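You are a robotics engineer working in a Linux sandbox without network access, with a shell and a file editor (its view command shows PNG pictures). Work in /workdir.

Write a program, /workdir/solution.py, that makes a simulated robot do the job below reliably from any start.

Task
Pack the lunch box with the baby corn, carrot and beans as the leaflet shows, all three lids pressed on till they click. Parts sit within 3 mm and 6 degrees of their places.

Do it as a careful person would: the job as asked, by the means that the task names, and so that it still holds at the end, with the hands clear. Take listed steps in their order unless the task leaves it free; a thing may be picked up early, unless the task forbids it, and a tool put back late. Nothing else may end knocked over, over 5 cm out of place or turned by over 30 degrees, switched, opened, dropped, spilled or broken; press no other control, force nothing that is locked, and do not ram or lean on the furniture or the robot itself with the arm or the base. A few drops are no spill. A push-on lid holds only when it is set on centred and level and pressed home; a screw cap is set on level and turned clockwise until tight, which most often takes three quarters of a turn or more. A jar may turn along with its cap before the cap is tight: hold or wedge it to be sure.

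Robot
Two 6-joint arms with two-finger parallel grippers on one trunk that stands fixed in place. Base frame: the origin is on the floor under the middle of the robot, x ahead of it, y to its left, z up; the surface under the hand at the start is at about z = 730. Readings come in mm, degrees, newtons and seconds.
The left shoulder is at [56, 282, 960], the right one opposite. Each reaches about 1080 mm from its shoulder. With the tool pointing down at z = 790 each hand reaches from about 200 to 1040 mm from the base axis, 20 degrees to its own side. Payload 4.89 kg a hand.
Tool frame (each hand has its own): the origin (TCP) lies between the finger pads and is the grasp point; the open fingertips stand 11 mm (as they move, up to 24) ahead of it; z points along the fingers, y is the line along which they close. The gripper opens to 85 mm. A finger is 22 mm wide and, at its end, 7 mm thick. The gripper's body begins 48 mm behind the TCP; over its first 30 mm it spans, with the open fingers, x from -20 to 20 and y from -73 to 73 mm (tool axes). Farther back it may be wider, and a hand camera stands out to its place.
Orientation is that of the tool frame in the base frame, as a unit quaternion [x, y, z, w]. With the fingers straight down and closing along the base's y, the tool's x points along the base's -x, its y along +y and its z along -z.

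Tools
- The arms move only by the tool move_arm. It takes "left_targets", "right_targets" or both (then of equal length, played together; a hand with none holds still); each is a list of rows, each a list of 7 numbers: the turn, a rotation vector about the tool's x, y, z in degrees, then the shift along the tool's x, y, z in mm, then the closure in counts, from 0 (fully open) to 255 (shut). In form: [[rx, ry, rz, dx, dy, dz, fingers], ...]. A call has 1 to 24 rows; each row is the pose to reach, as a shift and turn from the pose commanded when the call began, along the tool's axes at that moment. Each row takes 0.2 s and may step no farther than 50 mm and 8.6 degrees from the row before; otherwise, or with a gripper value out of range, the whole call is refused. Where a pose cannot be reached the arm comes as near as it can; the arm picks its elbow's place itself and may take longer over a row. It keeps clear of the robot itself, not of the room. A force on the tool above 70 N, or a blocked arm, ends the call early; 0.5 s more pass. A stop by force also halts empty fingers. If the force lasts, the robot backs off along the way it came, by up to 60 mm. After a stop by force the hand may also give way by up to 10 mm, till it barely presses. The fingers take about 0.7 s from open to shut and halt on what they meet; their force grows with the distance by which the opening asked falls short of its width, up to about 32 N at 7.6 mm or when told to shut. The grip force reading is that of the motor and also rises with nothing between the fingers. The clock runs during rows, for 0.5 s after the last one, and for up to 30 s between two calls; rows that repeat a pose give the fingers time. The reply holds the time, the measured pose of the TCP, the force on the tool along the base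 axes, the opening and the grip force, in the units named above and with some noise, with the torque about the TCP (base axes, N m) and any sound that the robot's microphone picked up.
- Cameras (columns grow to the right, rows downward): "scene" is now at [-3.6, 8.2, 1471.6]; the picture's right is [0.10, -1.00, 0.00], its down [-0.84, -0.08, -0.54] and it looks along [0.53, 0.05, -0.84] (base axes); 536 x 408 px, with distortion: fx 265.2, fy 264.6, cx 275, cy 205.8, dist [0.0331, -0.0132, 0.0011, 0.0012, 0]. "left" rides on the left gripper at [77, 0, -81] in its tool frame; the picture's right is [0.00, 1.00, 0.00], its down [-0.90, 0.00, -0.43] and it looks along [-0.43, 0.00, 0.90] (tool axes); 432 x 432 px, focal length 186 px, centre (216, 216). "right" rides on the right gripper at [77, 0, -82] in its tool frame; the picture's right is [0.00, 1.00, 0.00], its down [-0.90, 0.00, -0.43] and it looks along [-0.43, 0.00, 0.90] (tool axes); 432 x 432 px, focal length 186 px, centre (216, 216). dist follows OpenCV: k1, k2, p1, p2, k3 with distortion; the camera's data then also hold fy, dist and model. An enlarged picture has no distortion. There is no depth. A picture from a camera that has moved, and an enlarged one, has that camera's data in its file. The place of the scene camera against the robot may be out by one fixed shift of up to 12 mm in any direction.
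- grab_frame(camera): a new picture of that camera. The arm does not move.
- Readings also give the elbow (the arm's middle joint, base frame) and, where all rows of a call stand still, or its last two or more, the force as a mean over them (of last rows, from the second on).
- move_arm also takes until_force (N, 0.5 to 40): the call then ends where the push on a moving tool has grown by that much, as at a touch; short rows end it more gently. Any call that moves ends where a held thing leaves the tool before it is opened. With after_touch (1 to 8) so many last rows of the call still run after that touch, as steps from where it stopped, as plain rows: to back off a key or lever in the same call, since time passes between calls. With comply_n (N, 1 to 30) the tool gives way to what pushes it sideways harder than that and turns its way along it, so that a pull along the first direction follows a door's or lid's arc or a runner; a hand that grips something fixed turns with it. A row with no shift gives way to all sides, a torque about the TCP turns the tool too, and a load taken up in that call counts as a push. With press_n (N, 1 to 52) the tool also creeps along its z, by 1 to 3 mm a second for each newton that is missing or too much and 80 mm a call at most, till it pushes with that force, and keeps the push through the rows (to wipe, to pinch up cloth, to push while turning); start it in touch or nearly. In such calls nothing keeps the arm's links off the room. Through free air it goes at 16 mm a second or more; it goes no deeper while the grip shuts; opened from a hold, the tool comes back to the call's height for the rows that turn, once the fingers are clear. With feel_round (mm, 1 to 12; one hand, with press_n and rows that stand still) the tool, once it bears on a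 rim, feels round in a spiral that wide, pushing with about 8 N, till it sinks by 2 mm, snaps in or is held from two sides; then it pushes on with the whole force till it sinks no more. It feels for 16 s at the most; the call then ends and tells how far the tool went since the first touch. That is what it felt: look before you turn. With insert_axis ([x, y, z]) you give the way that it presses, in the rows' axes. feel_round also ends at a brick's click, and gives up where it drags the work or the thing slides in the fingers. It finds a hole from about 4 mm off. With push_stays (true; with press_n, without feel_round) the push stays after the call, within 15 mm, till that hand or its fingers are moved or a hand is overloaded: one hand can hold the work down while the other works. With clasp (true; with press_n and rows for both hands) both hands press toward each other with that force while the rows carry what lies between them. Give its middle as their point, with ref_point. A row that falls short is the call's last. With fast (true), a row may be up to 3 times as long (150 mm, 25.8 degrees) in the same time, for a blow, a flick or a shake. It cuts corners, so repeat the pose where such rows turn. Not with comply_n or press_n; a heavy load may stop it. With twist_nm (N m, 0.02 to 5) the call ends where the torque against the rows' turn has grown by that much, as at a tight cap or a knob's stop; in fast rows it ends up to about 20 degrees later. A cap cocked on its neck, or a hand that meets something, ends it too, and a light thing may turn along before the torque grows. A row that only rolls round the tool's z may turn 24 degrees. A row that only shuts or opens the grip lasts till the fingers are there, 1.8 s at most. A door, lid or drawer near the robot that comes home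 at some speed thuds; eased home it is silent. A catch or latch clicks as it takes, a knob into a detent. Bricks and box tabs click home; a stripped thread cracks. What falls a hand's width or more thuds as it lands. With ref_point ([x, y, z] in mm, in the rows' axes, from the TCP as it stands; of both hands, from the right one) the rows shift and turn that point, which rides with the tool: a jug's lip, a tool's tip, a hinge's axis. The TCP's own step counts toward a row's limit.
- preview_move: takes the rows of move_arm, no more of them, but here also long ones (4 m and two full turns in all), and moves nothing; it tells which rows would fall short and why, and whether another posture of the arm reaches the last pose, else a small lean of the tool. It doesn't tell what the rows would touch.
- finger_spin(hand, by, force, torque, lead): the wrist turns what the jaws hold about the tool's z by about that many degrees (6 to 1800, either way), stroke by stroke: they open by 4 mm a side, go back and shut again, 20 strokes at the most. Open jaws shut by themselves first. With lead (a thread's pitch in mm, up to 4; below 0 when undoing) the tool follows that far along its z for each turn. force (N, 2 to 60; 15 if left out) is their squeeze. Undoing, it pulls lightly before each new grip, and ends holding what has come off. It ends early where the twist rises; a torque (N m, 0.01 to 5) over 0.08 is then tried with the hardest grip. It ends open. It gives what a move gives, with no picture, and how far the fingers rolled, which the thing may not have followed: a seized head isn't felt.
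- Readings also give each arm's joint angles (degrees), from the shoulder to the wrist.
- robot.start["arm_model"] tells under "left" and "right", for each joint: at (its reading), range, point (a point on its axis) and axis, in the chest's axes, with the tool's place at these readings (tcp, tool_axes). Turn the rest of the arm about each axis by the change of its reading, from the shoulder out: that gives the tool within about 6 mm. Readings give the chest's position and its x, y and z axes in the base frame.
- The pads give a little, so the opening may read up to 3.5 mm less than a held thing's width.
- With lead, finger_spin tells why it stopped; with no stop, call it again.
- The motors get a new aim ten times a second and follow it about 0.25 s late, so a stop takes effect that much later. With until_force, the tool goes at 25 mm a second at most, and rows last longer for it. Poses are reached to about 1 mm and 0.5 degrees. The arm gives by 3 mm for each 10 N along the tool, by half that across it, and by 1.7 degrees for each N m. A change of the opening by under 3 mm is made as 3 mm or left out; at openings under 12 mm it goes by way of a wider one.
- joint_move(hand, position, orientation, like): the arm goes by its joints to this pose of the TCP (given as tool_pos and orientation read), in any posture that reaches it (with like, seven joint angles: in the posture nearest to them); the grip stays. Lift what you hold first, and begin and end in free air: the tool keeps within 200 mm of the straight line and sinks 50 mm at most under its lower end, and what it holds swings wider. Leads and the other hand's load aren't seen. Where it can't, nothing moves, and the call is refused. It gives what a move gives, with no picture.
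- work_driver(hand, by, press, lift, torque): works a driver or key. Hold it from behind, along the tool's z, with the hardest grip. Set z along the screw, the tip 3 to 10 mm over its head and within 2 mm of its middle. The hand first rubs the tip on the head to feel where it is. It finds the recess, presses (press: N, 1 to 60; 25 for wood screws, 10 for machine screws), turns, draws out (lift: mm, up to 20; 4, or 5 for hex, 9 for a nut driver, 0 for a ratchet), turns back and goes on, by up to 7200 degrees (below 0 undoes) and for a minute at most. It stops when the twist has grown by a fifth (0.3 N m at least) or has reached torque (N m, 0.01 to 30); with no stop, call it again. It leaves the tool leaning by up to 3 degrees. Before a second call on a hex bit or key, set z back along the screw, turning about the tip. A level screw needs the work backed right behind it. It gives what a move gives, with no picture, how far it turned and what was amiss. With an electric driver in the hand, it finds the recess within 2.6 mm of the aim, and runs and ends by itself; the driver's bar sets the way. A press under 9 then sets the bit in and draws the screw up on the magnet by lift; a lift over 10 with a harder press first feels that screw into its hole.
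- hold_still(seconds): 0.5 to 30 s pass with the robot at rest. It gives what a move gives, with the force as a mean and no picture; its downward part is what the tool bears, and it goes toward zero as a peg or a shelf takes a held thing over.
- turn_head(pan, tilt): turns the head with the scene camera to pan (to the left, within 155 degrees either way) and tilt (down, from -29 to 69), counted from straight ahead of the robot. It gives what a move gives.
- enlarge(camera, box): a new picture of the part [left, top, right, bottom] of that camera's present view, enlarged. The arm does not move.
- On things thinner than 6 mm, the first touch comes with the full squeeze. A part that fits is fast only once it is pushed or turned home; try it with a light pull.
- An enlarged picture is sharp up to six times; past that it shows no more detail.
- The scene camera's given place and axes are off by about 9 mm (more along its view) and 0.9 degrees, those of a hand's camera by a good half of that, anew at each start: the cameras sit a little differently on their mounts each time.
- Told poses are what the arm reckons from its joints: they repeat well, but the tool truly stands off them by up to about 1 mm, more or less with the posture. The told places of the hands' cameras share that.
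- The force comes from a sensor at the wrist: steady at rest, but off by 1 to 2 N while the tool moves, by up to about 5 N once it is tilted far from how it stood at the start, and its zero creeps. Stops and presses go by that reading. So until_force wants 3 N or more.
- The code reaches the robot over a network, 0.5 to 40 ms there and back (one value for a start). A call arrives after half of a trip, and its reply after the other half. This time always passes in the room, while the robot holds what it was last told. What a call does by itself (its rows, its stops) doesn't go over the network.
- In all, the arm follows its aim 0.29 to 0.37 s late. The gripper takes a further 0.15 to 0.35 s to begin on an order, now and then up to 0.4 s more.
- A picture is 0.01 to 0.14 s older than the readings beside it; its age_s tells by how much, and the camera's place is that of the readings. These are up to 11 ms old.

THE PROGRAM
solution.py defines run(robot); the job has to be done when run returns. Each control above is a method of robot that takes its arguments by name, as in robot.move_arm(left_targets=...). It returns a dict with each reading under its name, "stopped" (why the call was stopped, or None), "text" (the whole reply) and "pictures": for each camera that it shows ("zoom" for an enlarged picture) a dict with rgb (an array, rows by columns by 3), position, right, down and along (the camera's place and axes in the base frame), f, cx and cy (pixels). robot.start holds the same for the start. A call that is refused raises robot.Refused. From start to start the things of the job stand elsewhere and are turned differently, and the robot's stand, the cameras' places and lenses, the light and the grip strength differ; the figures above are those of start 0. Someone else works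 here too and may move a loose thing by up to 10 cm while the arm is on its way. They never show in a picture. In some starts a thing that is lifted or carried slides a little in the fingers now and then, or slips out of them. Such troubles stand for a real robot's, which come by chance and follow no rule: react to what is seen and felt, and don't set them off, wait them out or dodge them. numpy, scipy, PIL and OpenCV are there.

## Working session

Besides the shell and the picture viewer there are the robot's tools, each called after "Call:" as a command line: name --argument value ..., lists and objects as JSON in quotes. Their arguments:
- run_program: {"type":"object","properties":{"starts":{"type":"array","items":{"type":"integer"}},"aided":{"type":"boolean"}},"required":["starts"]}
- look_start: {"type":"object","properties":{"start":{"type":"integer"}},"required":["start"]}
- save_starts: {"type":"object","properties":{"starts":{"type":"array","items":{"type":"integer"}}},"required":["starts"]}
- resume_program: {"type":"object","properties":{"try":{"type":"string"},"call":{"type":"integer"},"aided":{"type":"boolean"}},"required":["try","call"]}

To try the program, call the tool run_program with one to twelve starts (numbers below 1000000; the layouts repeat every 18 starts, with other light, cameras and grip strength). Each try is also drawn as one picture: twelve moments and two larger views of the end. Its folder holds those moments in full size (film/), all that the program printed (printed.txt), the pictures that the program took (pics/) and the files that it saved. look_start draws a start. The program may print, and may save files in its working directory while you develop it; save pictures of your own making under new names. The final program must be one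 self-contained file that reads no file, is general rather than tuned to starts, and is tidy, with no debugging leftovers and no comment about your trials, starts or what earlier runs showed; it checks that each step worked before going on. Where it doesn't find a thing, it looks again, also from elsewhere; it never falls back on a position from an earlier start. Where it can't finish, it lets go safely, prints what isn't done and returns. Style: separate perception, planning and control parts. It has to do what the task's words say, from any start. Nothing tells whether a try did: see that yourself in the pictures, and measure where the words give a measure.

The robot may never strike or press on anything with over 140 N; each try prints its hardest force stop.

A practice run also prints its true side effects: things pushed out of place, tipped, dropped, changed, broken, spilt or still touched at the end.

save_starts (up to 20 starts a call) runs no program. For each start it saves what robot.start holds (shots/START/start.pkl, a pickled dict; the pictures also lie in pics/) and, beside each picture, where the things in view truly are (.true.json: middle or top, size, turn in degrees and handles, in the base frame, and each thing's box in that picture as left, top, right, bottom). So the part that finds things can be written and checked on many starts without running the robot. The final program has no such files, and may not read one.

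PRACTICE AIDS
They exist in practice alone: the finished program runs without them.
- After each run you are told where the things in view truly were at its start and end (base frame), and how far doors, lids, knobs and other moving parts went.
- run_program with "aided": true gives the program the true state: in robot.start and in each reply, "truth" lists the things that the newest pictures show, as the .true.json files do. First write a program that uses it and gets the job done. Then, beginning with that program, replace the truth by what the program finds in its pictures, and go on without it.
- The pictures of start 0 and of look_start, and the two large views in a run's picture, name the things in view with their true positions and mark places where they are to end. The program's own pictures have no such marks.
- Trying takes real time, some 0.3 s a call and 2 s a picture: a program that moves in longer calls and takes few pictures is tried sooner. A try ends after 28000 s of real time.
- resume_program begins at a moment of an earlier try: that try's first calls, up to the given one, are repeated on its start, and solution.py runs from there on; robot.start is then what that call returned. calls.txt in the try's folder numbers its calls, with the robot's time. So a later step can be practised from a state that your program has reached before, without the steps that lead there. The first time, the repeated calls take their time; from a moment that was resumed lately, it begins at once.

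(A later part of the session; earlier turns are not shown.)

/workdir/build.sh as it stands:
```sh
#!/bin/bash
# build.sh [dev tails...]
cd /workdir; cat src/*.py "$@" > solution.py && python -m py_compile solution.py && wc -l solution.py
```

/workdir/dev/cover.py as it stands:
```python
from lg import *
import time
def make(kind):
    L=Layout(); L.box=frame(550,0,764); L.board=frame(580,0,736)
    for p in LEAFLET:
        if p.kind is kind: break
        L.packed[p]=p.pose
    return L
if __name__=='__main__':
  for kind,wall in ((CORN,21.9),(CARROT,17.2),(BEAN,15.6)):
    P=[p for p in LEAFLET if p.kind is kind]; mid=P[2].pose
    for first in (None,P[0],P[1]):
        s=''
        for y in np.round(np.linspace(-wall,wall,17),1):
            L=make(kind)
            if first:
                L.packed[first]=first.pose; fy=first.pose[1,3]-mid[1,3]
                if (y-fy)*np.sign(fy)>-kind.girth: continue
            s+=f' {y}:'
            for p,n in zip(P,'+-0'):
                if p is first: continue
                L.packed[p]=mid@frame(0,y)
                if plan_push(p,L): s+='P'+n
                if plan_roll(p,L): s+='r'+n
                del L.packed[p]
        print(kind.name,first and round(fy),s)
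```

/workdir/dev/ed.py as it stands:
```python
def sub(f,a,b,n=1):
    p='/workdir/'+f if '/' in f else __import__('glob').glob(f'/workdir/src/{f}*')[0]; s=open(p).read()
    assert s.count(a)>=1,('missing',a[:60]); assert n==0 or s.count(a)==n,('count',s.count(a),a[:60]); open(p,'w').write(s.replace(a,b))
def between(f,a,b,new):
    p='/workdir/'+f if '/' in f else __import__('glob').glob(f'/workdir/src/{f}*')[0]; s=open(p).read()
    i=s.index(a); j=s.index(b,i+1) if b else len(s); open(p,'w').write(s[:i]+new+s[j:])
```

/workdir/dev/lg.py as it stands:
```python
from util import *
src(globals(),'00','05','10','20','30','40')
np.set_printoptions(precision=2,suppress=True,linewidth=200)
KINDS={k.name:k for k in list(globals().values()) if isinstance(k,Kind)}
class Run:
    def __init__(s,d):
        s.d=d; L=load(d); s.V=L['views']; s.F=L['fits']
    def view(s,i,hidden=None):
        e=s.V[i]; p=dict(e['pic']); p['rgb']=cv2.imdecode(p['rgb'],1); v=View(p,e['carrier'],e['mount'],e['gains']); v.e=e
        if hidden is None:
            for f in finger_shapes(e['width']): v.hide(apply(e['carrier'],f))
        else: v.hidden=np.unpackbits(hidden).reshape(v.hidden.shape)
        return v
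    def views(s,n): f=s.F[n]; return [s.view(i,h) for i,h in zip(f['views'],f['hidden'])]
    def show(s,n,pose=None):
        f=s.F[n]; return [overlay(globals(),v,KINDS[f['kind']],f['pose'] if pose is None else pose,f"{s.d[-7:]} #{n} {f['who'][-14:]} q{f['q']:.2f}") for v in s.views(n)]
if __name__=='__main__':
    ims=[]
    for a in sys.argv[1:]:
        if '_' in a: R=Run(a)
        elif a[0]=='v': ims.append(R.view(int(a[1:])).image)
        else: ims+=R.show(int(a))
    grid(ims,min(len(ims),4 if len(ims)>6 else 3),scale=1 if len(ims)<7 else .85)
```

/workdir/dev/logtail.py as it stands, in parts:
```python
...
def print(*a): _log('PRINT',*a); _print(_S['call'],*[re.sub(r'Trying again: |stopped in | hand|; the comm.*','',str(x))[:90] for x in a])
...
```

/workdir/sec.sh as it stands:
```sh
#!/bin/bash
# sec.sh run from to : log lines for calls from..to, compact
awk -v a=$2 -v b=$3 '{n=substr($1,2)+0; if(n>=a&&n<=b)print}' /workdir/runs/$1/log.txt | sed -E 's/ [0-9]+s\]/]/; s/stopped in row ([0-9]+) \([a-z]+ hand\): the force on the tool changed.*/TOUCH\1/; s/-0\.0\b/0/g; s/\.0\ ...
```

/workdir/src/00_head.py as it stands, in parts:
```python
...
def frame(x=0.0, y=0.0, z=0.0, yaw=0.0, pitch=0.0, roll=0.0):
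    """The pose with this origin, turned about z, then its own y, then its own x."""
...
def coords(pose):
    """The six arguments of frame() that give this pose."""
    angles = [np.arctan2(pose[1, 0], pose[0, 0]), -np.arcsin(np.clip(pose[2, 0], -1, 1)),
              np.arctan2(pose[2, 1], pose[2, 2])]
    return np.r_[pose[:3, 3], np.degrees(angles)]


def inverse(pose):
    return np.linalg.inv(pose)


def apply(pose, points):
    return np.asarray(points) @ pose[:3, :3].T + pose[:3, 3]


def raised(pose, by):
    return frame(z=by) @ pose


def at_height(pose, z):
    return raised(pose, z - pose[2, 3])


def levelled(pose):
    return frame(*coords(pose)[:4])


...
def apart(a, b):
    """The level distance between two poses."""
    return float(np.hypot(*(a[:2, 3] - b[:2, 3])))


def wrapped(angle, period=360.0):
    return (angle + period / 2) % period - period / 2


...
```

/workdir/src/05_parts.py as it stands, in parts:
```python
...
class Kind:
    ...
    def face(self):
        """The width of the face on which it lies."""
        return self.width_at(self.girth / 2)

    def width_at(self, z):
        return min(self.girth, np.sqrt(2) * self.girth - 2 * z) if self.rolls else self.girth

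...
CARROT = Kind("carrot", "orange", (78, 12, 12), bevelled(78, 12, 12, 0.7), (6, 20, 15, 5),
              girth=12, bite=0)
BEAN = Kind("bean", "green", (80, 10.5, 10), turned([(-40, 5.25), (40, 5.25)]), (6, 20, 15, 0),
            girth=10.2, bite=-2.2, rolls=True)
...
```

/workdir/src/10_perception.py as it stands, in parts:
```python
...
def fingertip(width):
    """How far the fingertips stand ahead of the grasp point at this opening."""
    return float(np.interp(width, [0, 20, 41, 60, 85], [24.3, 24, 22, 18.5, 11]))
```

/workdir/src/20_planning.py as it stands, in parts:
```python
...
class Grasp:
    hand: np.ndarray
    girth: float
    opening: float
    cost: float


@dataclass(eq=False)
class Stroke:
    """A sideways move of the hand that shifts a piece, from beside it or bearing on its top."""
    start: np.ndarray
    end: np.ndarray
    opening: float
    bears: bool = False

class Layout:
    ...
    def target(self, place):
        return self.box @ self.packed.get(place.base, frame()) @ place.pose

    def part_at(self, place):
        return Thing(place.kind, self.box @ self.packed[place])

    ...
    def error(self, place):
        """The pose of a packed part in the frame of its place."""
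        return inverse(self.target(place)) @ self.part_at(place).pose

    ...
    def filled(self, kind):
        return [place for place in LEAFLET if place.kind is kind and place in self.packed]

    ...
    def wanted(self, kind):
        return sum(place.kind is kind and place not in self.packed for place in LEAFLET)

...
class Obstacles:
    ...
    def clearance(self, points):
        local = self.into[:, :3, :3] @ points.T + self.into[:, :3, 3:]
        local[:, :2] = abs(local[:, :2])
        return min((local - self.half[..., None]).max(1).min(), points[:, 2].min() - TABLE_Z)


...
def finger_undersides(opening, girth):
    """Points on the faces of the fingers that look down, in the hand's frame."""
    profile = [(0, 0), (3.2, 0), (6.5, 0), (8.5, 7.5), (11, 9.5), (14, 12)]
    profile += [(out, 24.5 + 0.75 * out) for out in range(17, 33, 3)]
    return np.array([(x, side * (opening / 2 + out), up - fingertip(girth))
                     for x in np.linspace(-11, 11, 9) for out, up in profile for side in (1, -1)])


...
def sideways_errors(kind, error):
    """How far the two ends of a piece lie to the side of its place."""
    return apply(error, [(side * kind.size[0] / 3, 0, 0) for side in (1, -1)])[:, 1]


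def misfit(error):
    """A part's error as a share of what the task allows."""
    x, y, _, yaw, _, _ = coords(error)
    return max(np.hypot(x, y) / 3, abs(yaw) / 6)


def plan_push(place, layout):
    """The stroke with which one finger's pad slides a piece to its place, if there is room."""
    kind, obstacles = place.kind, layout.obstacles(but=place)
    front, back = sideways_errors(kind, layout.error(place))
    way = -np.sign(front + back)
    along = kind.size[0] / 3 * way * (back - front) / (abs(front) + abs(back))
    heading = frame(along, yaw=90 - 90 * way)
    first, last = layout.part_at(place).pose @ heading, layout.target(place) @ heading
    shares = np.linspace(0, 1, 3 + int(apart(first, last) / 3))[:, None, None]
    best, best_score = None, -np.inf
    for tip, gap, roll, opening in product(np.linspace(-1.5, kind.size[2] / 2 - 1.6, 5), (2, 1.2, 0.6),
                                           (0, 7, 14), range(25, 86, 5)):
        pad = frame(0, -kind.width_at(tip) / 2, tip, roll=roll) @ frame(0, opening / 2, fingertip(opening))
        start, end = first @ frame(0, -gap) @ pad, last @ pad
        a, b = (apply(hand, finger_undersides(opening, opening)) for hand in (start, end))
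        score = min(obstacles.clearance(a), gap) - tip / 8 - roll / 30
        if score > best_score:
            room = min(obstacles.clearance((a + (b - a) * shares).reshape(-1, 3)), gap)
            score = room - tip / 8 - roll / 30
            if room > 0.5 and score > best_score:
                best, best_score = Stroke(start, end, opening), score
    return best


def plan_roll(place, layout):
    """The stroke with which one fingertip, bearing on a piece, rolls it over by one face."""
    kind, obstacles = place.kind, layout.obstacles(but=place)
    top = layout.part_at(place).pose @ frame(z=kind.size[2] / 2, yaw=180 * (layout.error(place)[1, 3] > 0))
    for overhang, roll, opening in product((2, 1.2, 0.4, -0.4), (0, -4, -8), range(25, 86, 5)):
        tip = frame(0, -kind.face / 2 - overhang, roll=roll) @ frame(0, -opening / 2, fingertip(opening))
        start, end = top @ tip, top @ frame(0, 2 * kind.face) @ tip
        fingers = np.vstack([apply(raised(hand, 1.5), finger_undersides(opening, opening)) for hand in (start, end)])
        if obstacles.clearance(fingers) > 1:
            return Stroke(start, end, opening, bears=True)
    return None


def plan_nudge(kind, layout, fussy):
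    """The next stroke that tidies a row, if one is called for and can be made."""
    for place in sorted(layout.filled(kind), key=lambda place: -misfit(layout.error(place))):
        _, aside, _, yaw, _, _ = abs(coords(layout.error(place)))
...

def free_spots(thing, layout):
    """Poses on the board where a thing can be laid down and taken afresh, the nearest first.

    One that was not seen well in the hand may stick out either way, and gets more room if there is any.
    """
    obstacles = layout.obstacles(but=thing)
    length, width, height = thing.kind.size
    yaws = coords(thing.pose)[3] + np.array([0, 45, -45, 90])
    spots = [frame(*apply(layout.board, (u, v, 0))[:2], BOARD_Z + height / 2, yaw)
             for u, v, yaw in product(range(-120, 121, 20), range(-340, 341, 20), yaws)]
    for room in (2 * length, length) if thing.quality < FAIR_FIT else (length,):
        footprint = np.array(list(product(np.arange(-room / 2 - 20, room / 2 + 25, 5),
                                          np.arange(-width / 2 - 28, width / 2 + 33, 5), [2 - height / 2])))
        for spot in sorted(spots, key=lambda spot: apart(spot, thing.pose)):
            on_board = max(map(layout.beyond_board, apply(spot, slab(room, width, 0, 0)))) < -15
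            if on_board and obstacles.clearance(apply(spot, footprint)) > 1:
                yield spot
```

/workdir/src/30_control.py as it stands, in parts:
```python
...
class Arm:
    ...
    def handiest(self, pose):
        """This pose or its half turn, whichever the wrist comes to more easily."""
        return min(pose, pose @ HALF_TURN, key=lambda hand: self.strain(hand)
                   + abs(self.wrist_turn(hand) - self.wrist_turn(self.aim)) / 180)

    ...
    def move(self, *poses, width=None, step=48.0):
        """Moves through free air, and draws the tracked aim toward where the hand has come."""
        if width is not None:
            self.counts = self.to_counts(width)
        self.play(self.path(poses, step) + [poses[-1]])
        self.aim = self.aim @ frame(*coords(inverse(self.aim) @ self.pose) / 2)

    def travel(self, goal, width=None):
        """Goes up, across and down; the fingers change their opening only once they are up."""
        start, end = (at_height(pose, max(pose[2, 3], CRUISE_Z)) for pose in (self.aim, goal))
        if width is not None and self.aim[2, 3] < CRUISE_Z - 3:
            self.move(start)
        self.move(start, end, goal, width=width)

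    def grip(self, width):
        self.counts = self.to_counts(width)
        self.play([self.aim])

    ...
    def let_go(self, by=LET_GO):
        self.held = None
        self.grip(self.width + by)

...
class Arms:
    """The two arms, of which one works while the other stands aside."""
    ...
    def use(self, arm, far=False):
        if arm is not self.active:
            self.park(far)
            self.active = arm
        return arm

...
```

```bash
cd /workdir; cp -r src tmp/src_031; cd dev; cat > e7.py <<'E'
from ed import *
between('20','def plan_push','def free_spots','''def plan_push(place, layout):
    """The stroke with which one finger's pad slides a piece to its place, if there is room."""
    kind, obstacles = place.kind, layout.obstacles(but=place)
    front, back = sideways_errors(kind, layout.error(place))
    way = -np.copysign(1, front + back)
    along = kind.size[0] / 3 * way * (back - front) / max(abs(front) + abs(back), 0.1)
    heading = frame(along, yaw=90 - 90 * way)
    first, last = layout.part_at(place).pose @ heading, layout.target(place) @ heading
    best, best_score = None, -np.inf
    for tip, gap, roll, opening in product(np.linspace(-1.5, kind.size[2] / 2 - 1.6, 5), (2, 1.2, 0.6),
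                                           (0, 7, 14, 21), range(25, 86, 5)):
        if gap - tip / 8 - roll / 30 > best_score:
            pad = frame(0, -kind.width_at(tip) / 2, tip, roll=roll) @ frame(0, opening / 2, fingertip(opening))
            stroke = Stroke(first @ frame(0, -gap) @ pad, last @ pad, opening)
            room = min(stroke.room(obstacles), gap)
            if room > 0.5 and room - tip / 8 - roll / 30 > best_score:
                best, best_score = stroke, room - tip / 8 - roll / 30
    return best


def plan_roll(place, layout):
    """The stroke with which one fingertip, bearing on a piece, rolls it over by one face."""
    kind, obstacles = place.kind, layout.obstacles(but=place)
    top = layout.part_at(place).pose @ frame(z=kind.size[2] / 2, yaw=180 * (layout.error(place)[1, 3] > 0))
    for behind, roll, opening in product((4, 3, 2, 1, 0), (3, 8, 14), range(25, 86, 5)):
        tip = frame(0, -behind, roll=-roll) @ frame(0, -opening / 2, fingertip(opening))
        length = 2 * kind.face if kind.rolls else 1.2 * kind.face + behind
        stroke = Stroke(top @ tip, top @ frame(0, length) @ tip, opening, bears=True)
        if stroke.room(obstacles) > 0.8:
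            return stroke
    return None


def plan_nudge(kind, layout, fussy):
    """The next stroke that tidies a row, if one is called for and can be made."""
    for place in sorted(layout.filled(kind), key=lambda place: -misfit(layout.error(place))):
        _, aside, _, yaw, _, _ = abs(coords(layout.error(place)))
        most_aside, most_yaw = (0.9, 2.6) if fussy else (1.7, 4.2)
        stroke = (aside > most_aside or yaw > most_yaw) and plan_push(place, layout)
        worth_rolling = aside > 0.63 * kind.face or (aside > 2.2 and layout.wanted(kind))
        stroke = stroke or (kind.rolls and worth_rolling and plan_roll(place, layout))
        if stroke:
            return stroke
    return None


''')
sub('20','''    opening: float
    bears: bool = False
''','''    opening: float
    bears: bool = False

    def room(self, obstacles):
        """How far the fingers keep from these obstacles on their way."""
        fingers = finger_undersides(self.opening, self.opening) + (0, 0, 1.2 * self.bears)
        first, last = apply(self.start, fingers), apply(self.end, fingers)
        shares = np.linspace(0, 1, 3 + int(apart(self.start, self.end) / 3))[:, None, None]
        room = obstacles.clearance(first)
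        return room if room < 0.5 else obstacles.clearance((first + (last - first) * shares).reshape(-1, 3))
''')
E
python e7.py; time python cover.py
```

```text
baby corn None  -21.9:r+r-r0 -19.2:r+r-r0 -16.4:r+r-r0 -13.7:r+P-r0 -11.0:r+P-r0 -8.2:P+r+P-P0r0 -5.5:P+r+P-r-P0r0 -2.7:P+r+P-r-P0r0 0.0:P+r+P-r-P0r0 2.7:P+r+P-r-P0r0 5.5:P+r+P-r-P0r0 8.2:P+P-r-P0r0 10.9:P+r-r0 13.7:P+r-r0 16.4:r+r-r0 19.2:r+r-r0 21.9:r+r-r0
baby corn 16  -21.9:r-r0 -19.2:r-r0 -16.4:r-r0 -13.7:P-r0 -11.0:P-r0 -8.2:P-P0r0 -5.5:P-r-P0r0 -2.7:P-r-P0r0 0.0:r-r0
baby corn -16  0.0:r+P0r0 2.7:P+r+P0r0 5.5:P+r+P0r0 8.2:P+P0r0 10.9:P+r0 13.7:P+r0 16.4:r+r0 19.2:r+r0 21.9:r+r0
carrot None  -17.2:r+r-r0 -15.0:r+r-r0 -12.9:r+P-r0 -10.8:r+P-r0 -8.6:r+P-r0 -6.4:P- -4.3:P- -2.2:P- 0.0:P+P-P0 2.1:P+P-P0 4.3:P+ 6.4:P+ 8.6:P+r-r0 10.8:P+r-r0 12.9:P+r-r0 15.0:r+r-r0 17.2:r+r-r0
carrot 14  -17.2:r-r0 -15.0:r-r0 -12.9:P-r0 -10.8:P-r0 -8.6:P-r0 -6.4:P- -4.3: -2.2: 0.0:
carrot -14  0.0:P0 2.1:P0 4.3: 6.4:P+ 8.6:P+r0 10.8:P+r0 12.9:P+r0 15.0:r+r0 17.2:r+r0
bean None  -15.6:r+r-r0 -13.6:r+r-r0 -11.7:r+P-r0 -9.8:r+P-r0 -7.8:r+P-r0 -5.8:r+P-r0 -3.9:r+P-r0 -1.9:r+P-r0 0.0:P+r+P-r-P0r0 2.0:P+r-r0 3.9:P+r-r0 5.8:P+r-r0 7.8:P+r-r0 9.7:P+r-r0 11.7:P+r-r0 13.6:r+r-r0 15.6:r+r-r0
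bean 12  -15.6:r-r0 -13.6:r-r0 -11.7:P-r0 -9.8:P-r0 -7.8:P-r0 -5.8:P-r0 -3.9:P-r0 -1.9:r0 0.0:r- 2.0:r-r0
bean -12  -1.9:r+r0 0.0:r+P0r0 2.0:r0 3.9:P+r0 5.8:P+r0 7.8:P+r0 9.7:P+r0 11.7:P+r0 13.6:r+r0 15.6:r+r0
real	1m52.035s
user	1m49.505s
sys	0m1.997s
```

```bash
cd /workdir; for s in 5 13 6 0 10 7; do echo == $s; grep -a "check_hold carrot" runs/030_start$s/log.txt | awk 'NR%3==1' | sed 's/ //g; s/\.0,/,/g' | cut -c1-150; done
```

```text
== 5
[277364s]fit#212put/check_holdcarrot[623.5,9.8,820.7,0.2,-0.1,0.0]d[0,-0.1,-0,0.1,-0,0.0]q0.83ERR[-0.5,0.8,-0.3]180.01
[312413s]fit#223put/check_holdcarrot[624.2,-18,819.9,0.2,0.1,0.2]d[0.5,0.2,0,0.1,0,0.0]q1.0ERR[0.2,1,-0.1]180.00
[348463s]fit#236put/check_holdcarrot[623,-3.9,819.7,180,0.2,0.0]d[-0.2,0.1,0,0,0,0.0]q0.37ERR[1,-0.9,-0.3]0.030
== 13
[263328s]fit#198put/check_holdcarrot[523.5,56.8,820.5,0.3,0.2,0.0]d[-0.4,0.2,-0,0.1,-0,-0.0]q0.98ERR[-0.5,-0.2,-0.5]180.00
[299379s]fit#209put/check_holdcarrot[523,27.9,821.4,0.2,-0,-0.4]d[-0.9,0,0,0.3,0,-0.0]q0.62ERR[-0,-0.1,0.4]180.012
[322404s]fit#220put/check_holdcarrot[523.6,42.7,821.1,0.3,-0.2,-0.1]d[-0.4,0.3,0,0.3,-0,-0.0]q0.87ERR[-0.4,0.7,0.1]0.00
== 6
[259351s]fit#202put/check_holdcarrot[474.4,-40.5,820.3,-0.1,0.1,-0.2]d[-0.2,-0.3,0,0.2,0,0.0]q1.0ERR[-0.6,-0.5,0.3]0.04
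[287386s]fit#211put/check_holdcarrot[472.6,-66.3,821.7,179.8,0.4,0.2]d[0.3,-0,-0,-0,-0,0.0]q0.85ERR[-0.4,-0.3,-0.3]180.00
[356453s]fit#231put/check_holdcarrot[472.1,-38.2,820.4,0,-0.3,-0.1]d[-0.5,-0.2,-0,0.2,-0,0.0]q0.86ERR[-0.9,-0.2,-0.6]0.01
== 0
[267315s]fit#211put/check_holdcarrot[471.9,7.9,820.6,-179.4,-0.5,0.2]d[0.5,0.3,0,0.2,-0,0.0]q0.81ERR[-0.1,-0.1,-0.4]1.00
[289340s]fit#220put/check_holdcarrot[471.4,-18.3,820.2,0.7,-0.1,-0.1]d[-0.4,-0.2,-0,0.4,0,0.0]q0.98ERR[-0.6,0.7,0.2]1.00
[420460s]fit#394put/check_holdcarrot[474.4,-4.4,821.5,0.5,0.1,-0.1]d[1,0,0,0.2,0,0.0]q0.7ERR[1.4,0.6,-1.5]1.04
== 10
[248305s]fit#183put/check_holdcarrot[472.5,105,821,-0.5,0.1,0.1]d[-0.3,-0.1,-0,-0.2,-0,-0.0]q0.82ERR[0.5,-0,0.0]0.00
[290355s]fit#194put/check_holdcarrot[472.1,76.9,822.1,179.3,-0.4,-0.0]d[0.3,-0,0,-0.2,-0,0.0]q0.83ERR[0.1,-0.1,0.1]179.05
[325397s]fit#207put/check_holdcarrot[472.9,91.2,820.2,-0.1,-0.2,0.1]d[-0.2,0,0,-0,-0,0.0]q0.74ERR[-0.1,0.2,0.2]180.06
== 7
[250326s]fit#184put/check_holdcarrot[422.6,6.8,821.1,179.6,0.1,0.1]d[-0.1,0.1,-0,-0,0,-0.0]q1.0ERR[-0.4,-0.2,0.1]0.00
[274355s]fit#193put/check_holdcarrot[422.6,-20.8,820.5,-0.2,0.1,-0.0]d[-0.6,0,0,-0.2,-0,-0.0]q0.81ERR[-0.4,0.2,1.5]0.00
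[316404s]fit#206put/check_holdcarrot[422.9,-6.5,820.5,-0.1,-0.2,0.1]d[0,-0,0,-0.3,0,-0.0]q0.8ERR[-0.1,-0.5,0.5]-180.01
[368446s]fit#225put/check_holdcarrot[423.7,-20.4,819.4,-0.5,-1,-0.2]d[-0.2,0,-0,-0.2,-0,-0.0]q0.85ERR[-0.3,-0.4,1.4]180.00
```

```bash
cd /workdir/dev; python lg.py 030_start5 236 030_start13 209 030_start10 194; cd ..; ./sec.sh 030_start5 343 348 170 | cut -c1-170; ./sec.sh 030_start13 294 299 170 | cut -c1-170
```

```text
[343] l travel 24 [476.5,72.3,845.3,-61.8,-9.8,0] F [0.2,1.2,0] T [-0.17,0.03,-0.05] w 23.6 0.1 
[344] l travel 6 [476.3,72.5,798.4,-72.3,-10.3,-0.1] F [-0.1,1.1,0.3] T [-0.16,0.02,-0.02] w 23.6 0.1 
[345] l probe 7 [476.5,72.2,770.8,-72.4,-10.2,-0.1] F [-0.2,0.8,0] T [-0.11,-0.04,-0.03] w 23.6 0.1 
[346] l grip 1 [476.2,72.1,771.3,-72.3,-10.2,-0.2] F [-1.2,0.2,2.9] T [-0.06,-0.04,-0.02] w 12 17.4 
[347] l travel 16 [629,-3.8,844.7,-0.1,-0.1,0] F [-0.7,1.4,0.2] T [-0.21,-0.09,-0.04] w 12 17.9 
[348] fit #236 check_hold carrot [623,-3.9,819.7,180,0.2,0] d [-0.2,0.1,0,0,0,0] q 0.37 ERR [1,-0.9,-0.3] 0 30
[348] fit #237 check_hold carrot [622.8,-4,821.2,180,0.2,0] d [0,0.2,1.5,0,0,0] q 0.35 ERR [0.8,-1,1.2] 0 30
[348] fit #238 check_hold carrot [616.1,-3.1,834.7,179.6,-12.8,0] d [6.6,-0.7,15.1,-0.3,-13,0] q 0.6 ERR [-5.9,-0.1,14.7] 0 30
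[294] GRASP carrot [409.7,448.4,743.6,144.8,9.5,11.4] hold [0,0,-24.1,0,0,0] 24 -6.5
[295] l travel 8 [405.9,450.9,795.2,144.9,9.5,-0.1] F [0.6,-0.1,1.2] T [0.07,0.15,-0.02] w 23.6 0 
[296] l probe 7 [406.3,450.7,767.1,144.9,9.5,-0.1] F [0.7,-0.1,0.8] T [0.03,0.16,-0.01] w 23.6 0 
[297] l grip 1 [406.3,450.7,767.2,144.9,9.5,-0.1] F [0.6,0.3,0.6] T [0,0.14,-0.02] w 12.8 15.8 
[298] l travel 24 [524,28,845.3,0,0,-0.3] F [-0.1,1.2,0.6] T [-0.16,0.03,0.01] w 12.8 16.3 
[299] fit #209 check_hold carrot [523,27.9,821.4,0.2,0,-0.4] d [-0.9,0,0,0.3,0,0] q 0.62 ERR [0,-0.1,0.4] 180 12
[299] fit #210 check_hold carrot [523.8,27.8,820.1,0.2,0,-0.4] d [0,0,-1.3,0.2,0,0] q 0.6 ERR [0.8,-0.2,-0.9] 180 12
[299] fit #211 check_hold carrot [519.7,28.5,828.1,-0.2,6.7,-0.4] d [-4.1,0.6,6.8,-0.1,6.7,0] q 0.94 ERR [-3.3,0.5,7.1] 180 12
```

View /workdir/tmp/a.png

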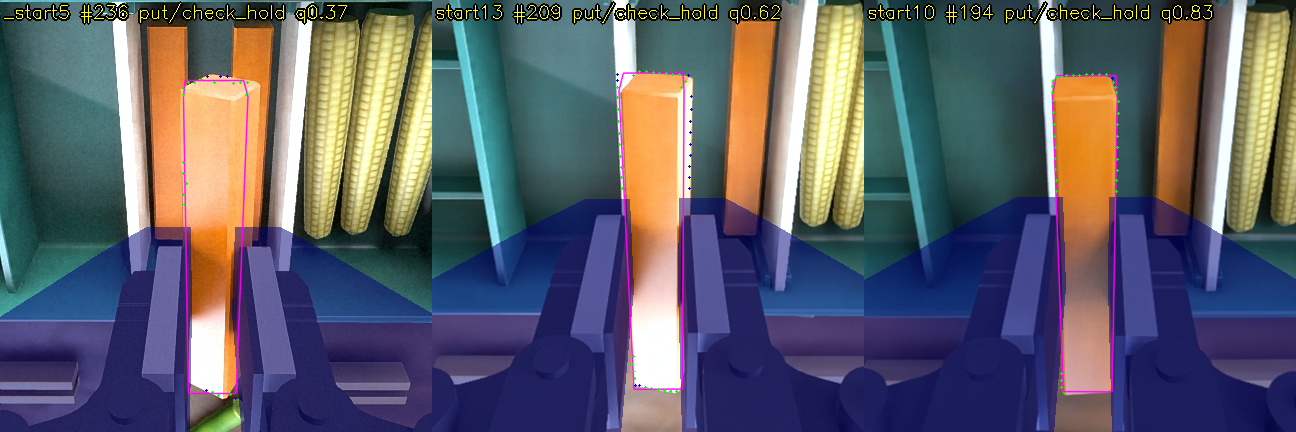

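```bash
cd /workdir; cat > dev/exp_rel2.py <<'E'

def run(robot):
    import json
    arms=Arms(robot); T=robot.start['truth']; out=[]; arm=arms.left
    def dist(p,t):
        l=abs(apply(inverse(frame(*t['centre'],t['yaw'])),(*p[:2],0)))[:2]-np.array(t['size'][:2])/2
        return np.hypot(*np.maximum(l,0))
    small=[t for t in T if 'size' in t and 'centre' in t and max(t['size'])<300 and t['centre'][2]>732]
    box=np.mean([t['centre'] for t in T if t['name']=='divider'],0)-(124,0,0); small.append(dict(centre=box,yaw=0,size=(150,250)))
    arms.use(arms.right); arms.use(arms.left,far=True)
    def trials(name,kind,n,conds):
        t=max([t for t in T if t['name']==name and abs(t['centre'][2]-kind.resting_z)<.6],key=lambda t:min([398-abs(t['centre'][1]-box[1]),168-abs(t['centre'][0]-box[0]-30)]+[dist(t['centre'],o) for o in small if o is not t]),default=None)
        if not t: return
        home=frame(*t['centre'][:2],kind.resting_z+1,t['yaw']); z=kind.resting_z; zf=746+kind.size[2]/2
        arm.travel(arm.handiest(at_height(home,850)),width=30)
        for i in range(n+2):
            shift,h,touch=conds[i%len(conds)] if 0<i<=n else (0,1,0); ok=False
            c=frame(*t['centre'][:2],z,wrapped(t['yaw'],180))
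            if i and (abs(t['centre'][1]-box[1]-23)>40 or abs(t['centre'][2]-z)>2): return
            try:
                g=c@frame(shift,0,kind.bite+fingertip(kind.girth))
                if i==0: arm.travel(raised(g,30))
                arm.move(raised(g,18),g,width=kind.girth+12); arm.grip(kind.girth-4.5); w=arm.width
                hold=inverse(g)@c; spot=frame(box[0],box[1]+23,zf)
                if i>n: arm.travel(frame(*home[:3,3],wrapped(coords(home)[3],180))@inverse(hold)); arm.let_go(); arm.travel(raised(arm.aim,90)); return
                L=kind.size[0]/2; edge=frame(-L,0,-kind.size[2]/2); p=np.degrees(np.arcsin(h/(L+shift)))
                goal=raised(spot,.7)@edge@frame(pitch=-p)@inverse(edge) if touch else raised(spot,h)
                if i==0: arm.travel(goal@inverse(hold)); z=zf
                else: arm.move(raised(g,h+8),raised(goal@inverse(hold),8),goal@inverse(hold),step=24)
                P=arm.pose; f=arm.push; arm.let_go(); ok=i>0
            except Setback as e: print(i,str(e)[:50])
            with suppress(Setback): arm.move(raised(arm.aim,20),raised(levelled(arm.aim),25),width=kind.girth+12)
            t0=t['tilt']; t=min([t for t in robot.grab_frame(camera=arm.side)['truth'] if t['name']==name],key=lambda t:np.hypot(*(spot[:2,3]-t['centre'][:2])))
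            if ok:
                d=t['centre']-spot[:3,3]-((P@hold)-goal)[:3,3]
                out.append(dict(k=kind.name,cond=[shift,h,touch],dx=d[0],dy=d[1],dyaw=wrapped(t['yaw'],180),t0=t0,t1=t['tilt'],w=w,w1=0,f=f))
            json.dump(out,open('rel.json','w'))
    trials('carrot baton',CARROT,40,[(0,14,0),(0,26,0),(0,17,1),(24,16,1),(24,30,1)])
    trials('trimmed bean',BEAN,30,[(0,18,0),(0,29,0),(0,22,1),(24,20,1),(24,33,1)])
E
./build.sh dev/exp_rel2.py; cat dev/mock.py | head -30; cd tmp && python ../dev/mock.py 2>&1 | tail -5
```

```text
1605 solution.py
"""a robot that only follows its orders, to catch slips of the pen"""
import pickle,json,glob,numpy as np,runpy,sys
from scipy.spatial.transform import Rotation as Ro
class Mock:
    class Refused(Exception): pass
    def __init__(s,n):
        s.start=pickle.load(open(f'/workdir/shots/{n}/start.pkl','rb')); j=json.load(open(glob.glob(f'/workdir/shots/{n}/pics/*scene.true.json')[0]))
        s.start['truth']=j if isinstance(j,list) else j['things']; s.r=dict(s.start,stopped=None,text='every row is in reach')
    def move_arm(s,**k):
        h='left' if 'left_targets' in k else 'right'; row=k[h+'_targets'][-1]; r=s.r=dict(s.r); R=Ro.from_quat(r[h+'_orientation'])
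        r[h+'_tool_pos']=list(r[h+'_tool_pos']+R.apply(row[3:6])); r[h+'_orientation']=list((R*Ro.from_rotvec(row[:3],degrees=True)).as_quat()); r[h+'_gripper_width']=85.2*(1-row[6]/255); return r
    def __getattr__(s,n): return lambda **k:s.r
for n in sys.argv[1:]: runpy.run_path('/workdir/solution.py')['run'](Mock(n))
```

```bash
cd /workdir/tmp && python ../dev/mock.py 0 6 2>&1 | tail -5
```

```text
(no output)
```

Call:
run_program --starts '[0,5,6,7,10,11,13,15]' --aided true

```text
start 0: the program ran to its end; ended at 479 s after 329 calls; force stops 0; side effects: none; picture: runs/032_start0/film.png
truly, at the start (base frame, mm): divider middle [597.0, 55.0, 757.0], turned 0.0 degrees; divider middle [597.0, -95.0, 757.0], turned 0.0 degrees; baby corn cob middle [404.0, 251.0, 749.0], turned -67.0 degrees; carrot baton middle [475.0, 290.0, 748.0], turned 63.0 degrees; trimmed bean middle [585.0, 401.0, 735.0], turned 0.0 degrees; baby corn cob middle [542.0, 195.0, 749.0], turned 171.0 degrees; carrot baton middle [361.0, 390.0, 745.0], turned 76.0 degrees; trimmed bean middle [360.0, 41.0, 747.0], turned -57.0 degrees; baby corn cob middle [672.0, 286.0, 749.0], turned 27.0 degrees; carrot baton middle [367.0, -61.0, 748.0], turned -82.0 degrees; trimmed bean middle [455.0, 382.0, 747.0], turned -128.0 degrees; sauce pot middle [319.0, -265.0, 748.0], turned -138.0 degrees; short chopstick middle [365.0, -295.0, 754.0], turned -90.0 degrees; short chopstick middle [405.0, -295.0, 754.0], turned -90.0 degrees; sauce pot lid middle [449.0, -344.0, 748.0], turned 179.0 degrees; lunch box lid middle [646.0, -342.0, 752.0], turned 7.0 degrees
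truly, at the end (base frame, mm): divider middle [597.0, 55.0, 757.0], turned 0.0 degrees; divider middle [597.0, -95.0, 757.0], turned 0.0 degrees; baby corn cob middle [404.0, 251.0, 749.0], turned -67.0 degrees; carrot baton middle [477.0, 289.0, 748.0], turned 63.0 degrees; trimmed bean middle [585.0, 401.0, 735.0], turned 0.0 degrees; baby corn cob middle [542.0, 195.0, 749.0], turned 171.0 degrees; carrot baton middle [361.0, 391.0, 745.0], turned 75.0 degrees; trimmed bean middle [477.0, -40.0, 751.0], turned 9.0 degrees; baby corn cob middle [672.0, 286.0, 749.0], turned 27.0 degrees; carrot baton middle [367.0, -61.0, 748.0], turned -82.0 degrees; trimmed bean middle [455.0, 383.0, 746.0], turned -129.0 degrees; sauce pot middle [318.0, -265.0, 748.0], turned -138.0 degrees; short chopstick middle [365.0, -295.0, 754.0], turned -90.0 degrees; short chopstick middle [405.0, -295.0, 754.0], turned -90.0 degrees; sauce pot lid middle [449.0, -344.0, 748.0], turned 179.0 degrees; lunch box lid middle [646.0, -342.0, 752.0], turned 7.0 degrees

start 5: the program ran to its end; ended at 471 s after 318 calls; force stops 0; side effects: none; picture: runs/032_start5/film.png
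truly, at the start (base frame, mm): divider middle [747.0, 55.0, 757.0], turned 0.0 degrees; divider middle [747.0, -95.0, 757.0], turned 0.0 degrees; baby corn cob middle [809.0, 243.0, 749.0], turned 85.0 degrees; carrot baton middle [756.0, 395.0, 745.0], turned -112.0 degrees; trimmed bean middle [748.0, 237.0, 747.0], turned -121.0 degrees; baby corn cob middle [512.0, 390.0, 737.0], turned 4.0 degrees; carrot baton middle [652.0, 369.0, 748.0], turned -46.0 degrees; trimmed bean middle [602.0, 141.0, 747.0], turned -169.0 degrees; baby corn cob middle [523.0, 282.0, 749.0], turned 81.0 degrees; carrot baton middle [476.0, 73.0, 745.0], turned -72.0 degrees; trimmed bean middle [794.0, -17.0, 747.0], turned -45.0 degrees; sauce pot middle [513.0, -115.0, 753.0], turned -47.0 degrees; short chopstick middle [515.0, -295.0, 754.0], turned -90.0 degrees; short chopstick middle [555.0, -295.0, 754.0], turned -90.0 degrees; sauce pot lid middle [603.0, -270.0, 748.0], turned -90.0 degrees; lunch box lid middle [765.0, -341.0, 752.0], turned -83.0 degrees
truly, at the end (base frame, mm): divider middle [747.0, 55.0, 757.0], turned 0.0 degrees; divider middle [747.0, -95.0, 757.0], turned 0.0 degrees; baby corn cob middle [809.0, 243.0, 749.0], turned 85.0 degrees; trimmed bean middle [619.0, 51.0, 751.0], turned -171.0 degrees; baby corn cob middle [512.0, 390.0, 737.0], turned 4.0 degrees; trimmed bean middle [602.0, 141.0, 747.0], turned -169.0 degrees; baby corn cob middle [523.0, 282.0, 749.0], turned 81.0 degrees; carrot baton middle [475.0, 73.0, 744.0], turned -73.0 degrees; trimmed bean middle [794.0, -17.0, 747.0], turned -45.0 degrees; sauce pot middle [513.0, -115.0, 753.0], turned -47.0 degrees; short chopstick middle [515.0, -295.0, 754.0], turned -90.0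 degrees; short chopstick middle [555.0, -295.0, 754.0], turned -90.0 degrees; sauce pot lid middle [603.0, -270.0, 748.0], turned -90.0 degrees; lunch box lid middle [765.0, -341.0, 752.0], turned -83.0 degrees; chopstick cover middle [656.0, -295.0, 749.0], turned -90.0 degrees; lunch box middle [623.0, -20.0, 764.0], turned -90.0 degrees

start 6: the program ran to its end; ended at 698 s after 449 calls; force stops 0; side effects: none; picture: runs/032_start6/film.png
truly, at the start (base frame, mm): divider middle [597.0, 5.0, 757.0], turned 0.0 degrees; divider middle [597.0, -145.0, 757.0], turned 0.0 degrees; baby corn cob middle [701.0, 161.0, 737.0], turned -124.0 degrees; carrot baton middle [411.0, 107.0, 748.0], turned 86.0 degrees; trimmed bean middle [346.0, 159.0, 747.0], turned -44.0 degrees; baby corn cob middle [656.0, -100.0, 749.0], turned 73.0 degrees; carrot baton middle [497.0, 332.0, 748.0], turned 103.0 degrees; trimmed bean middle [601.0, 325.0, 747.0], turned -17.0 degrees; baby corn cob middle [647.0, 24.0, 749.0], turned 123.0 degrees; carrot baton middle [480.0, 111.0, 748.0], turned 82.0 degrees; trimmed bean middle [320.0, 28.0, 735.0], turned 86.0 degrees; sauce pot middle [372.0, -165.0, 753.0], turned 88.0 degrees; short chopstick middle [365.0, -345.0, 754.0], turned -90.0 degrees; short chopstick middle [405.0, -345.0, 754.0], turned -90.0 degrees; sauce pot lid middle [453.0, -320.0, 748.0], turned -90.0 degrees; lunch box lid middle [600.0, -397.0, 752.0], turned 85.0 degrees
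truly, at the end (base frame, mm): divider middle [597.0, 5.0, 757.0], turned 0.0 degrees; divider middle [597.0, -145.0, 757.0], turned 0.0 degrees; baby corn cob middle [701.0, 161.0, 737.0], turned -124.0 degrees; carrot baton middle [411.0, 107.0, 748.0], turned 86.0 degrees; trimmed bean middle [345.0, 159.0, 746.0], turned -44.0 degrees; baby corn cob middle [656.0, -100.0, 749.0], turned 73.0 degrees; baby corn cob middle [647.0, 24.0, 749.0], turned 123.0 degrees; carrot baton middle [481.0, 111.0, 748.0], turned 82.0 degrees; trimmed bean middle [320.0, 28.0, 735.0], turned 86.0 degrees; sauce pot middle [372.0, -165.0, 753.0], turned 88.0 degrees; short chopstick middle [365.0, -345.0, 754.0], turned -90.0 degrees; short chopstick middle [405.0, -345.0, 754.0], turned -90.0 degrees; sauce pot lid middle [453.0, -320.0, 748.0], turned -90.0 degrees; lunch box lid middle [600.0, -397.0, 752.0], turned 85.0 degrees; chopstick cover middle [506.0, -345.0, 749.0], turned -90.0 degrees; lunch box middle [473.0, -70.0, 764.0], turned -90.0 degrees

start 7: the program ran to its end; ended at 673 s after 448 calls; force stops 0; side effects: none; picture: runs/032_start7/film.png
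truly, at the start (base frame, mm): divider middle [547.0, 55.0, 757.0], turned 0.0 degrees; divider middle [547.0, -95.0, 757.0], turned 0.0 degrees; baby corn cob middle [309.0, 147.0, 749.0], turned -160.0 degrees; carrot baton middle [444.0, 358.0, 748.0], turned 99.0 degrees; trimmed bean middle [548.0, 196.0, 747.0], turned -170.0 degrees; baby corn cob middle [604.0, 18.0, 749.0], turned -134.0 degrees; carrot baton middle [633.0, 378.0, 736.0], turned 131.0 degrees; trimmed bean middle [509.0, 356.0, 747.0], turned -35.0 degrees; baby corn cob middle [586.0, 146.0, 749.0], turned -3.0 degrees; carrot baton middle [288.0, -8.0, 748.0], turned -83.0 degrees; trimmed bean middle [304.0, 410.0, 735.0], turned -151.0 degrees; sauce pot middle [285.0, -134.0, 753.0], turned 53.0 degrees; short chopstick middle [315.0, -295.0, 754.0], turned -90.0 degrees; short chopstick middle [355.0, -295.0, 754.0], turned -90.0 degrees; sauce pot lid middle [403.0, -270.0, 748.0], turned -90.0 degrees; lunch box lid middle [563.0, -295.0, 752.0], turned -90.0 degrees
truly, at the end (base frame, mm): divider middle [547.0, 55.0, 757.0], turned 0.0 degrees; divider middle [547.0, -95.0, 757.0], turned 0.0 degrees; baby corn cob middle [309.0, 147.0, 749.0], turned -160.0 degrees; carrot baton middle [444.0, 358.0, 748.0], turned 99.0 degrees; trimmed bean middle [549.0, 197.0, 747.0], turned -170.0 degrees; baby corn cob middle [604.0, 18.0, 749.0], turned -134.0 degrees; carrot baton middle [633.0, 378.0, 736.0], turned 131.0 degrees; trimmed bean middle [509.0, 356.0, 747.0], turned -35.0 degrees; baby corn cob middle [586.0, 146.0, 749.0], turned -3.0 degrees; carrot baton middle [288.0, -8.0, 748.0], turned -83.0 degrees; trimmed bean middle [304.0, 410.0, 735.0], turned -151.0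 degrees; sauce pot middle [285.0, -134.0, 753.0], turned 53.0 degrees; short chopstick middle [315.0, -295.0, 754.0], turned -90.0 degrees; short chopstick middle [355.0, -295.0, 754.0], turned -90.0 degrees; sauce pot lid middle [403.0, -270.0, 748.0], turned -90.0 degrees; lunch box lid middle [563.0, -295.0, 752.0], turned -90.0 degrees

start 10: the program ran to its end; ended at 620 s after 448 calls; force stops 0; side effects: none; picture: runs/032_start10/film.png
truly, at the start (base frame, mm): divider middle [597.0, 155.0, 757.0], turned 0.0 degrees; divider middle [597.0, 5.0, 757.0], turned 0.0 degrees; baby corn cob middle [558.0, 389.0, 749.0], turned 172.0 degrees; carrot baton middle [616.0, 490.0, 745.0], turned -134.0 degrees; trimmed bean middle [491.0, 482.0, 747.0], turned 57.0 degrees; baby corn cob middle [359.0, 209.0, 749.0], turned -6.0 degrees; carrot baton middle [342.0, 478.0, 748.0], turned 56.0 degrees; trimmed bean middle [662.0, 190.0, 747.0], turned -140.0 degrees; baby corn cob middle [403.0, 449.0, 749.0], turned -95.0 degrees; carrot baton middle [682.0, 373.0, 746.0], turned 165.0 degrees; trimmed bean middle [402.0, 313.0, 747.0], turned 138.0 degrees; sauce pot middle [339.0, 65.0, 753.0], turned -15.0 degrees; short chopstick middle [365.0, -195.0, 754.0], turned -90.0 degrees; short chopstick middle [405.0, -195.0, 754.0], turned -90.0 degrees; sauce pot lid middle [453.0, -170.0, 748.0], turned -90.0 degrees; lunch box lid middle [607.0, -244.0, 752.0], turned 92.0 degrees
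truly, at the end (base frame, mm): divider middle [597.0, 155.0, 757.0], turned 0.0 degrees; divider middle [597.0, 5.0, 757.0], turned 0.0 degrees; trimmed bean middle [491.0, 483.0, 746.0], turned 56.0 degrees; baby corn cob middle [359.0, 209.0, 749.0], turned -6.0 degrees; carrot baton middle [341.0, 478.0, 748.0], turned 56.0 degrees; trimmed bean middle [662.0, 190.0, 747.0], turned -140.0 degrees; baby corn cob middle [403.0, 449.0, 749.0], turned -95.0 degrees; carrot baton middle [683.0, 373.0, 746.0], turned 164.0 degrees; trimmed bean middle [402.0, 313.0, 747.0], turned 138.0 degrees; sauce pot middle [339.0, 65.0, 753.0], turned -15.0 degrees; short chopstick middle [365.0, -195.0, 754.0], turned -90.0 degrees; short chopstick middle [405.0, -195.0, 754.0], turned -90.0 degrees; sauce pot lid middle [453.0, -170.0, 748.0], turned -90.0 degrees; lunch box lid middle [607.0, -244.0, 752.0], turned 92.0 degrees; chopstick cover middle [506.0, -195.0, 749.0], turned -90.0 degrees; lunch box middle [473.0, 80.0, 764.0], turned -90.0 degrees

start 11: the program ran to its end; ended at 399 s after 269 calls; force stops 0; side effects: none; picture: runs/032_start11/film.png
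truly, at the start (base frame, mm): divider middle [697.0, 105.0, 757.0], turned 0.0 degrees; divider middle [697.0, -45.0, 757.0], turned 0.0 degrees; baby corn cob middle [527.0, 405.0, 749.0], turned 175.0 degrees; carrot baton middle [474.0, 195.0, 748.0], turned 136.0 degrees; trimmed bean middle [714.0, 327.0, 747.0], turned -176.0 degrees; baby corn cob middle [764.0, 278.0, 749.0], turned 26.0 degrees; carrot baton middle [655.0, 252.0, 748.0], turned -120.0 degrees; trimmed bean middle [413.0, 298.0, 735.0], turned 107.0 degrees; baby corn cob middle [717.0, 446.0, 737.0], turned -165.0 degrees; carrot baton middle [559.0, 442.0, 736.0], turned 4.0 degrees; trimmed bean middle [438.0, 10.0, 747.0], turned 28.0 degrees; sauce pot middle [790.0, 36.0, 748.0], turned 99.0 degrees; short chopstick middle [465.0, -245.0, 754.0], turned -90.0 degrees; short chopstick middle [505.0, -245.0, 754.0], turned -90.0 degrees; sauce pot lid middle [548.0, -267.0, 748.0], turned 79.0 degrees; lunch box lid middle [713.0, -245.0, 752.0], turned -90.0 degrees
truly, at the end (base frame, mm): divider middle [697.0, 105.0, 757.0], turned 0.0 degrees; divider middle [697.0, -45.0, 757.0], turned 0.0 degrees; baby corn cob middle [527.0, 405.0, 749.0], turned 175.0 degrees; carrot baton middle [474.0, 195.0, 748.0], turned 136.0 degrees; trimmed bean middle [570.0, 1.0, 751.0], turned 175.0 degrees; baby corn cob middle [764.0, 278.0, 749.0], turned 26.0 degrees; carrot baton middle [655.0, 251.0, 748.0], turned -120.0 degrees; trimmed bean middle [413.0, 298.0, 735.0], turned 107.0 degrees; baby corn cob middle [717.0, 446.0, 737.0], turned -165.0 degrees; carrot baton middle [559.0, 442.0, 736.0], turned 4.0 degrees; trimmed bean middle [438.0, 10.0, 747.0], turned 28.0 degrees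; sauce pot middle [790.0, 36.0, 748.0], turned 99.0 degrees; short chopstick middle [465.0, -245.0, 754.0], turned -90.0 degrees; short chopstick middle [505.0, -245.0, 754.0], turned -90.0 degrees; sauce pot lid middle [548.0, -267.0, 748.0], turned 79.0 degrees; lunch box lid middle [713.0, -245.0, 752.0], turned -90.0 degrees

start 13: the program ran to its end; ended at 677 s after 448 calls; force stops 0; side effects: none; picture: runs/032_start13/film.png
truly, at the start (base frame, mm): divider middle [647.0, 105.0, 757.0], turned 0.0 degrees; divider middle [647.0, -45.0, 757.0], turned 0.0 degrees; baby corn cob middle [509.0, 250.0, 749.0], turned 94.0 degrees; carrot baton middle [410.0, 448.0, 743.0], turned -35.0 degrees; trimmed bean middle [369.0, 220.0, 735.0], turned 102.0 degrees; baby corn cob middle [582.0, 168.0, 749.0], turned -171.0 degrees; carrot baton middle [408.0, 128.0, 748.0], turned -162.0 degrees; trimmed bean middle [601.0, 50.0, 747.0], turned -97.0 degrees; baby corn cob middle [614.0, 426.0, 749.0], turned 15.0 degrees; carrot baton middle [512.0, 351.0, 748.0], turned 83.0 degrees; trimmed bean middle [441.0, 350.0, 747.0], turned 40.0 degrees; sauce pot middle [402.0, -65.0, 753.0], turned -28.0 degrees; short chopstick middle [415.0, -245.0, 754.0], turned -90.0 degrees; short chopstick middle [455.0, -245.0, 754.0], turned -90.0 degrees; sauce pot lid middle [503.0, -220.0, 748.0], turned -90.0 degrees; lunch box lid middle [664.0, -222.0, 752.0], turned -86.0 degrees
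truly, at the end (base frame, mm): divider middle [647.0, 105.0, 757.0], turned 0.0 degrees; divider middle [647.0, -45.0, 757.0], turned 0.0 degrees; baby corn cob middle [509.0, 250.0, 749.0], turned 94.0 degrees; carrot baton middle [410.0, 448.0, 743.0], turned -34.0 degrees; trimmed bean middle [369.0, 220.0, 735.0], turned 102.0 degrees; baby corn cob middle [582.0, 168.0, 749.0], turned -171.0 degrees; carrot baton middle [408.0, 128.0, 748.0], turned -162.0 degrees; baby corn cob middle [614.0, 426.0, 749.0], turned 15.0 degrees; carrot baton middle [511.0, 351.0, 748.0], turned 83.0 degrees; trimmed bean middle [440.0, 350.0, 747.0], turned 40.0 degrees; sauce pot middle [402.0, -65.0, 753.0], turned -28.0 degrees; short chopstick middle [415.0, -245.0, 754.0], turned -90.0 degrees; short chopstick middle [455.0, -245.0, 754.0], turned -90.0 degrees; sauce pot lid middle [503.0, -220.0, 748.0], turned -90.0 degrees; lunch box lid middle [664.0, -222.0, 752.0], turned -86.0 degrees; chopstick cover middle [556.0, -245.0, 749.0], turned -90.0 degrees

start 15: the program ran to its end; ended at 640 s after 449 calls; force stops 0; side effects: none; picture: runs/032_start15/film.png
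truly, at the start (base frame, mm): divider middle [697.0, 105.0, 757.0], turned 0.0 degrees; divider middle [697.0, -45.0, 757.0], turned 0.0 degrees; baby corn cob middle [741.0, 345.0, 749.0], turned 180.0 degrees; carrot baton middle [609.0, 287.0, 748.0], turned -97.0 degrees; trimmed bean middle [635.0, 175.0, 747.0], turned 165.0 degrees; baby corn cob middle [659.0, 447.0, 737.0], turned -178.0 degrees; carrot baton middle [514.0, 423.0, 748.0], turned 36.0 degrees; trimmed bean middle [438.0, 252.0, 747.0], turned -148.0 degrees; baby corn cob middle [724.0, 376.0, 749.0], turned -175.0 degrees; carrot baton middle [747.0, 68.0, 748.0], turned 46.0 degrees; trimmed bean middle [413.0, 94.0, 735.0], turned 98.0 degrees; sauce pot middle [462.0, -55.0, 753.0], turned -52.0 degrees; short chopstick middle [465.0, -245.0, 754.0], turned -90.0 degrees; short chopstick middle [505.0, -245.0, 754.0], turned -90.0 degrees; sauce pot lid middle [553.0, -220.0, 748.0], turned -90.0 degrees; lunch box lid middle [713.0, -245.0, 752.0], turned -90.0 degrees
truly, at the end (base frame, mm): divider middle [697.0, 105.0, 757.0], turned 0.0 degrees; divider middle [697.0, -45.0, 757.0], turned 0.0 degrees; baby corn cob middle [741.0, 345.0, 749.0], turned 180.0 degrees; carrot baton middle [610.0, 287.0, 748.0], turned -97.0 degrees; trimmed bean middle [636.0, 175.0, 747.0], turned 165.0 degrees; baby corn cob middle [659.0, 447.0, 737.0], turned -178.0 degrees; carrot baton middle [514.0, 423.0, 748.0], turned 36.0 degrees; trimmed bean middle [438.0, 252.0, 747.0], turned -148.0 degrees; baby corn cob middle [724.0, 376.0, 749.0], turned -175.0 degrees; carrot baton middle [747.0, 68.0, 748.0], turned 46.0 degrees; trimmed bean middle [413.0, 94.0, 735.0], turned 98.0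 degrees; sauce pot middle [462.0, -55.0, 753.0], turned -52.0 degrees; short chopstick middle [465.0, -245.0, 754.0], turned -90.0 degrees; short chopstick middle [505.0, -245.0, 754.0], turned -90.0 degrees; sauce pot lid middle [553.0, -220.0, 748.0], turned -90.0 degrees; lunch box lid middle [713.0, -245.0, 752.0], turned -90.0 degrees
```

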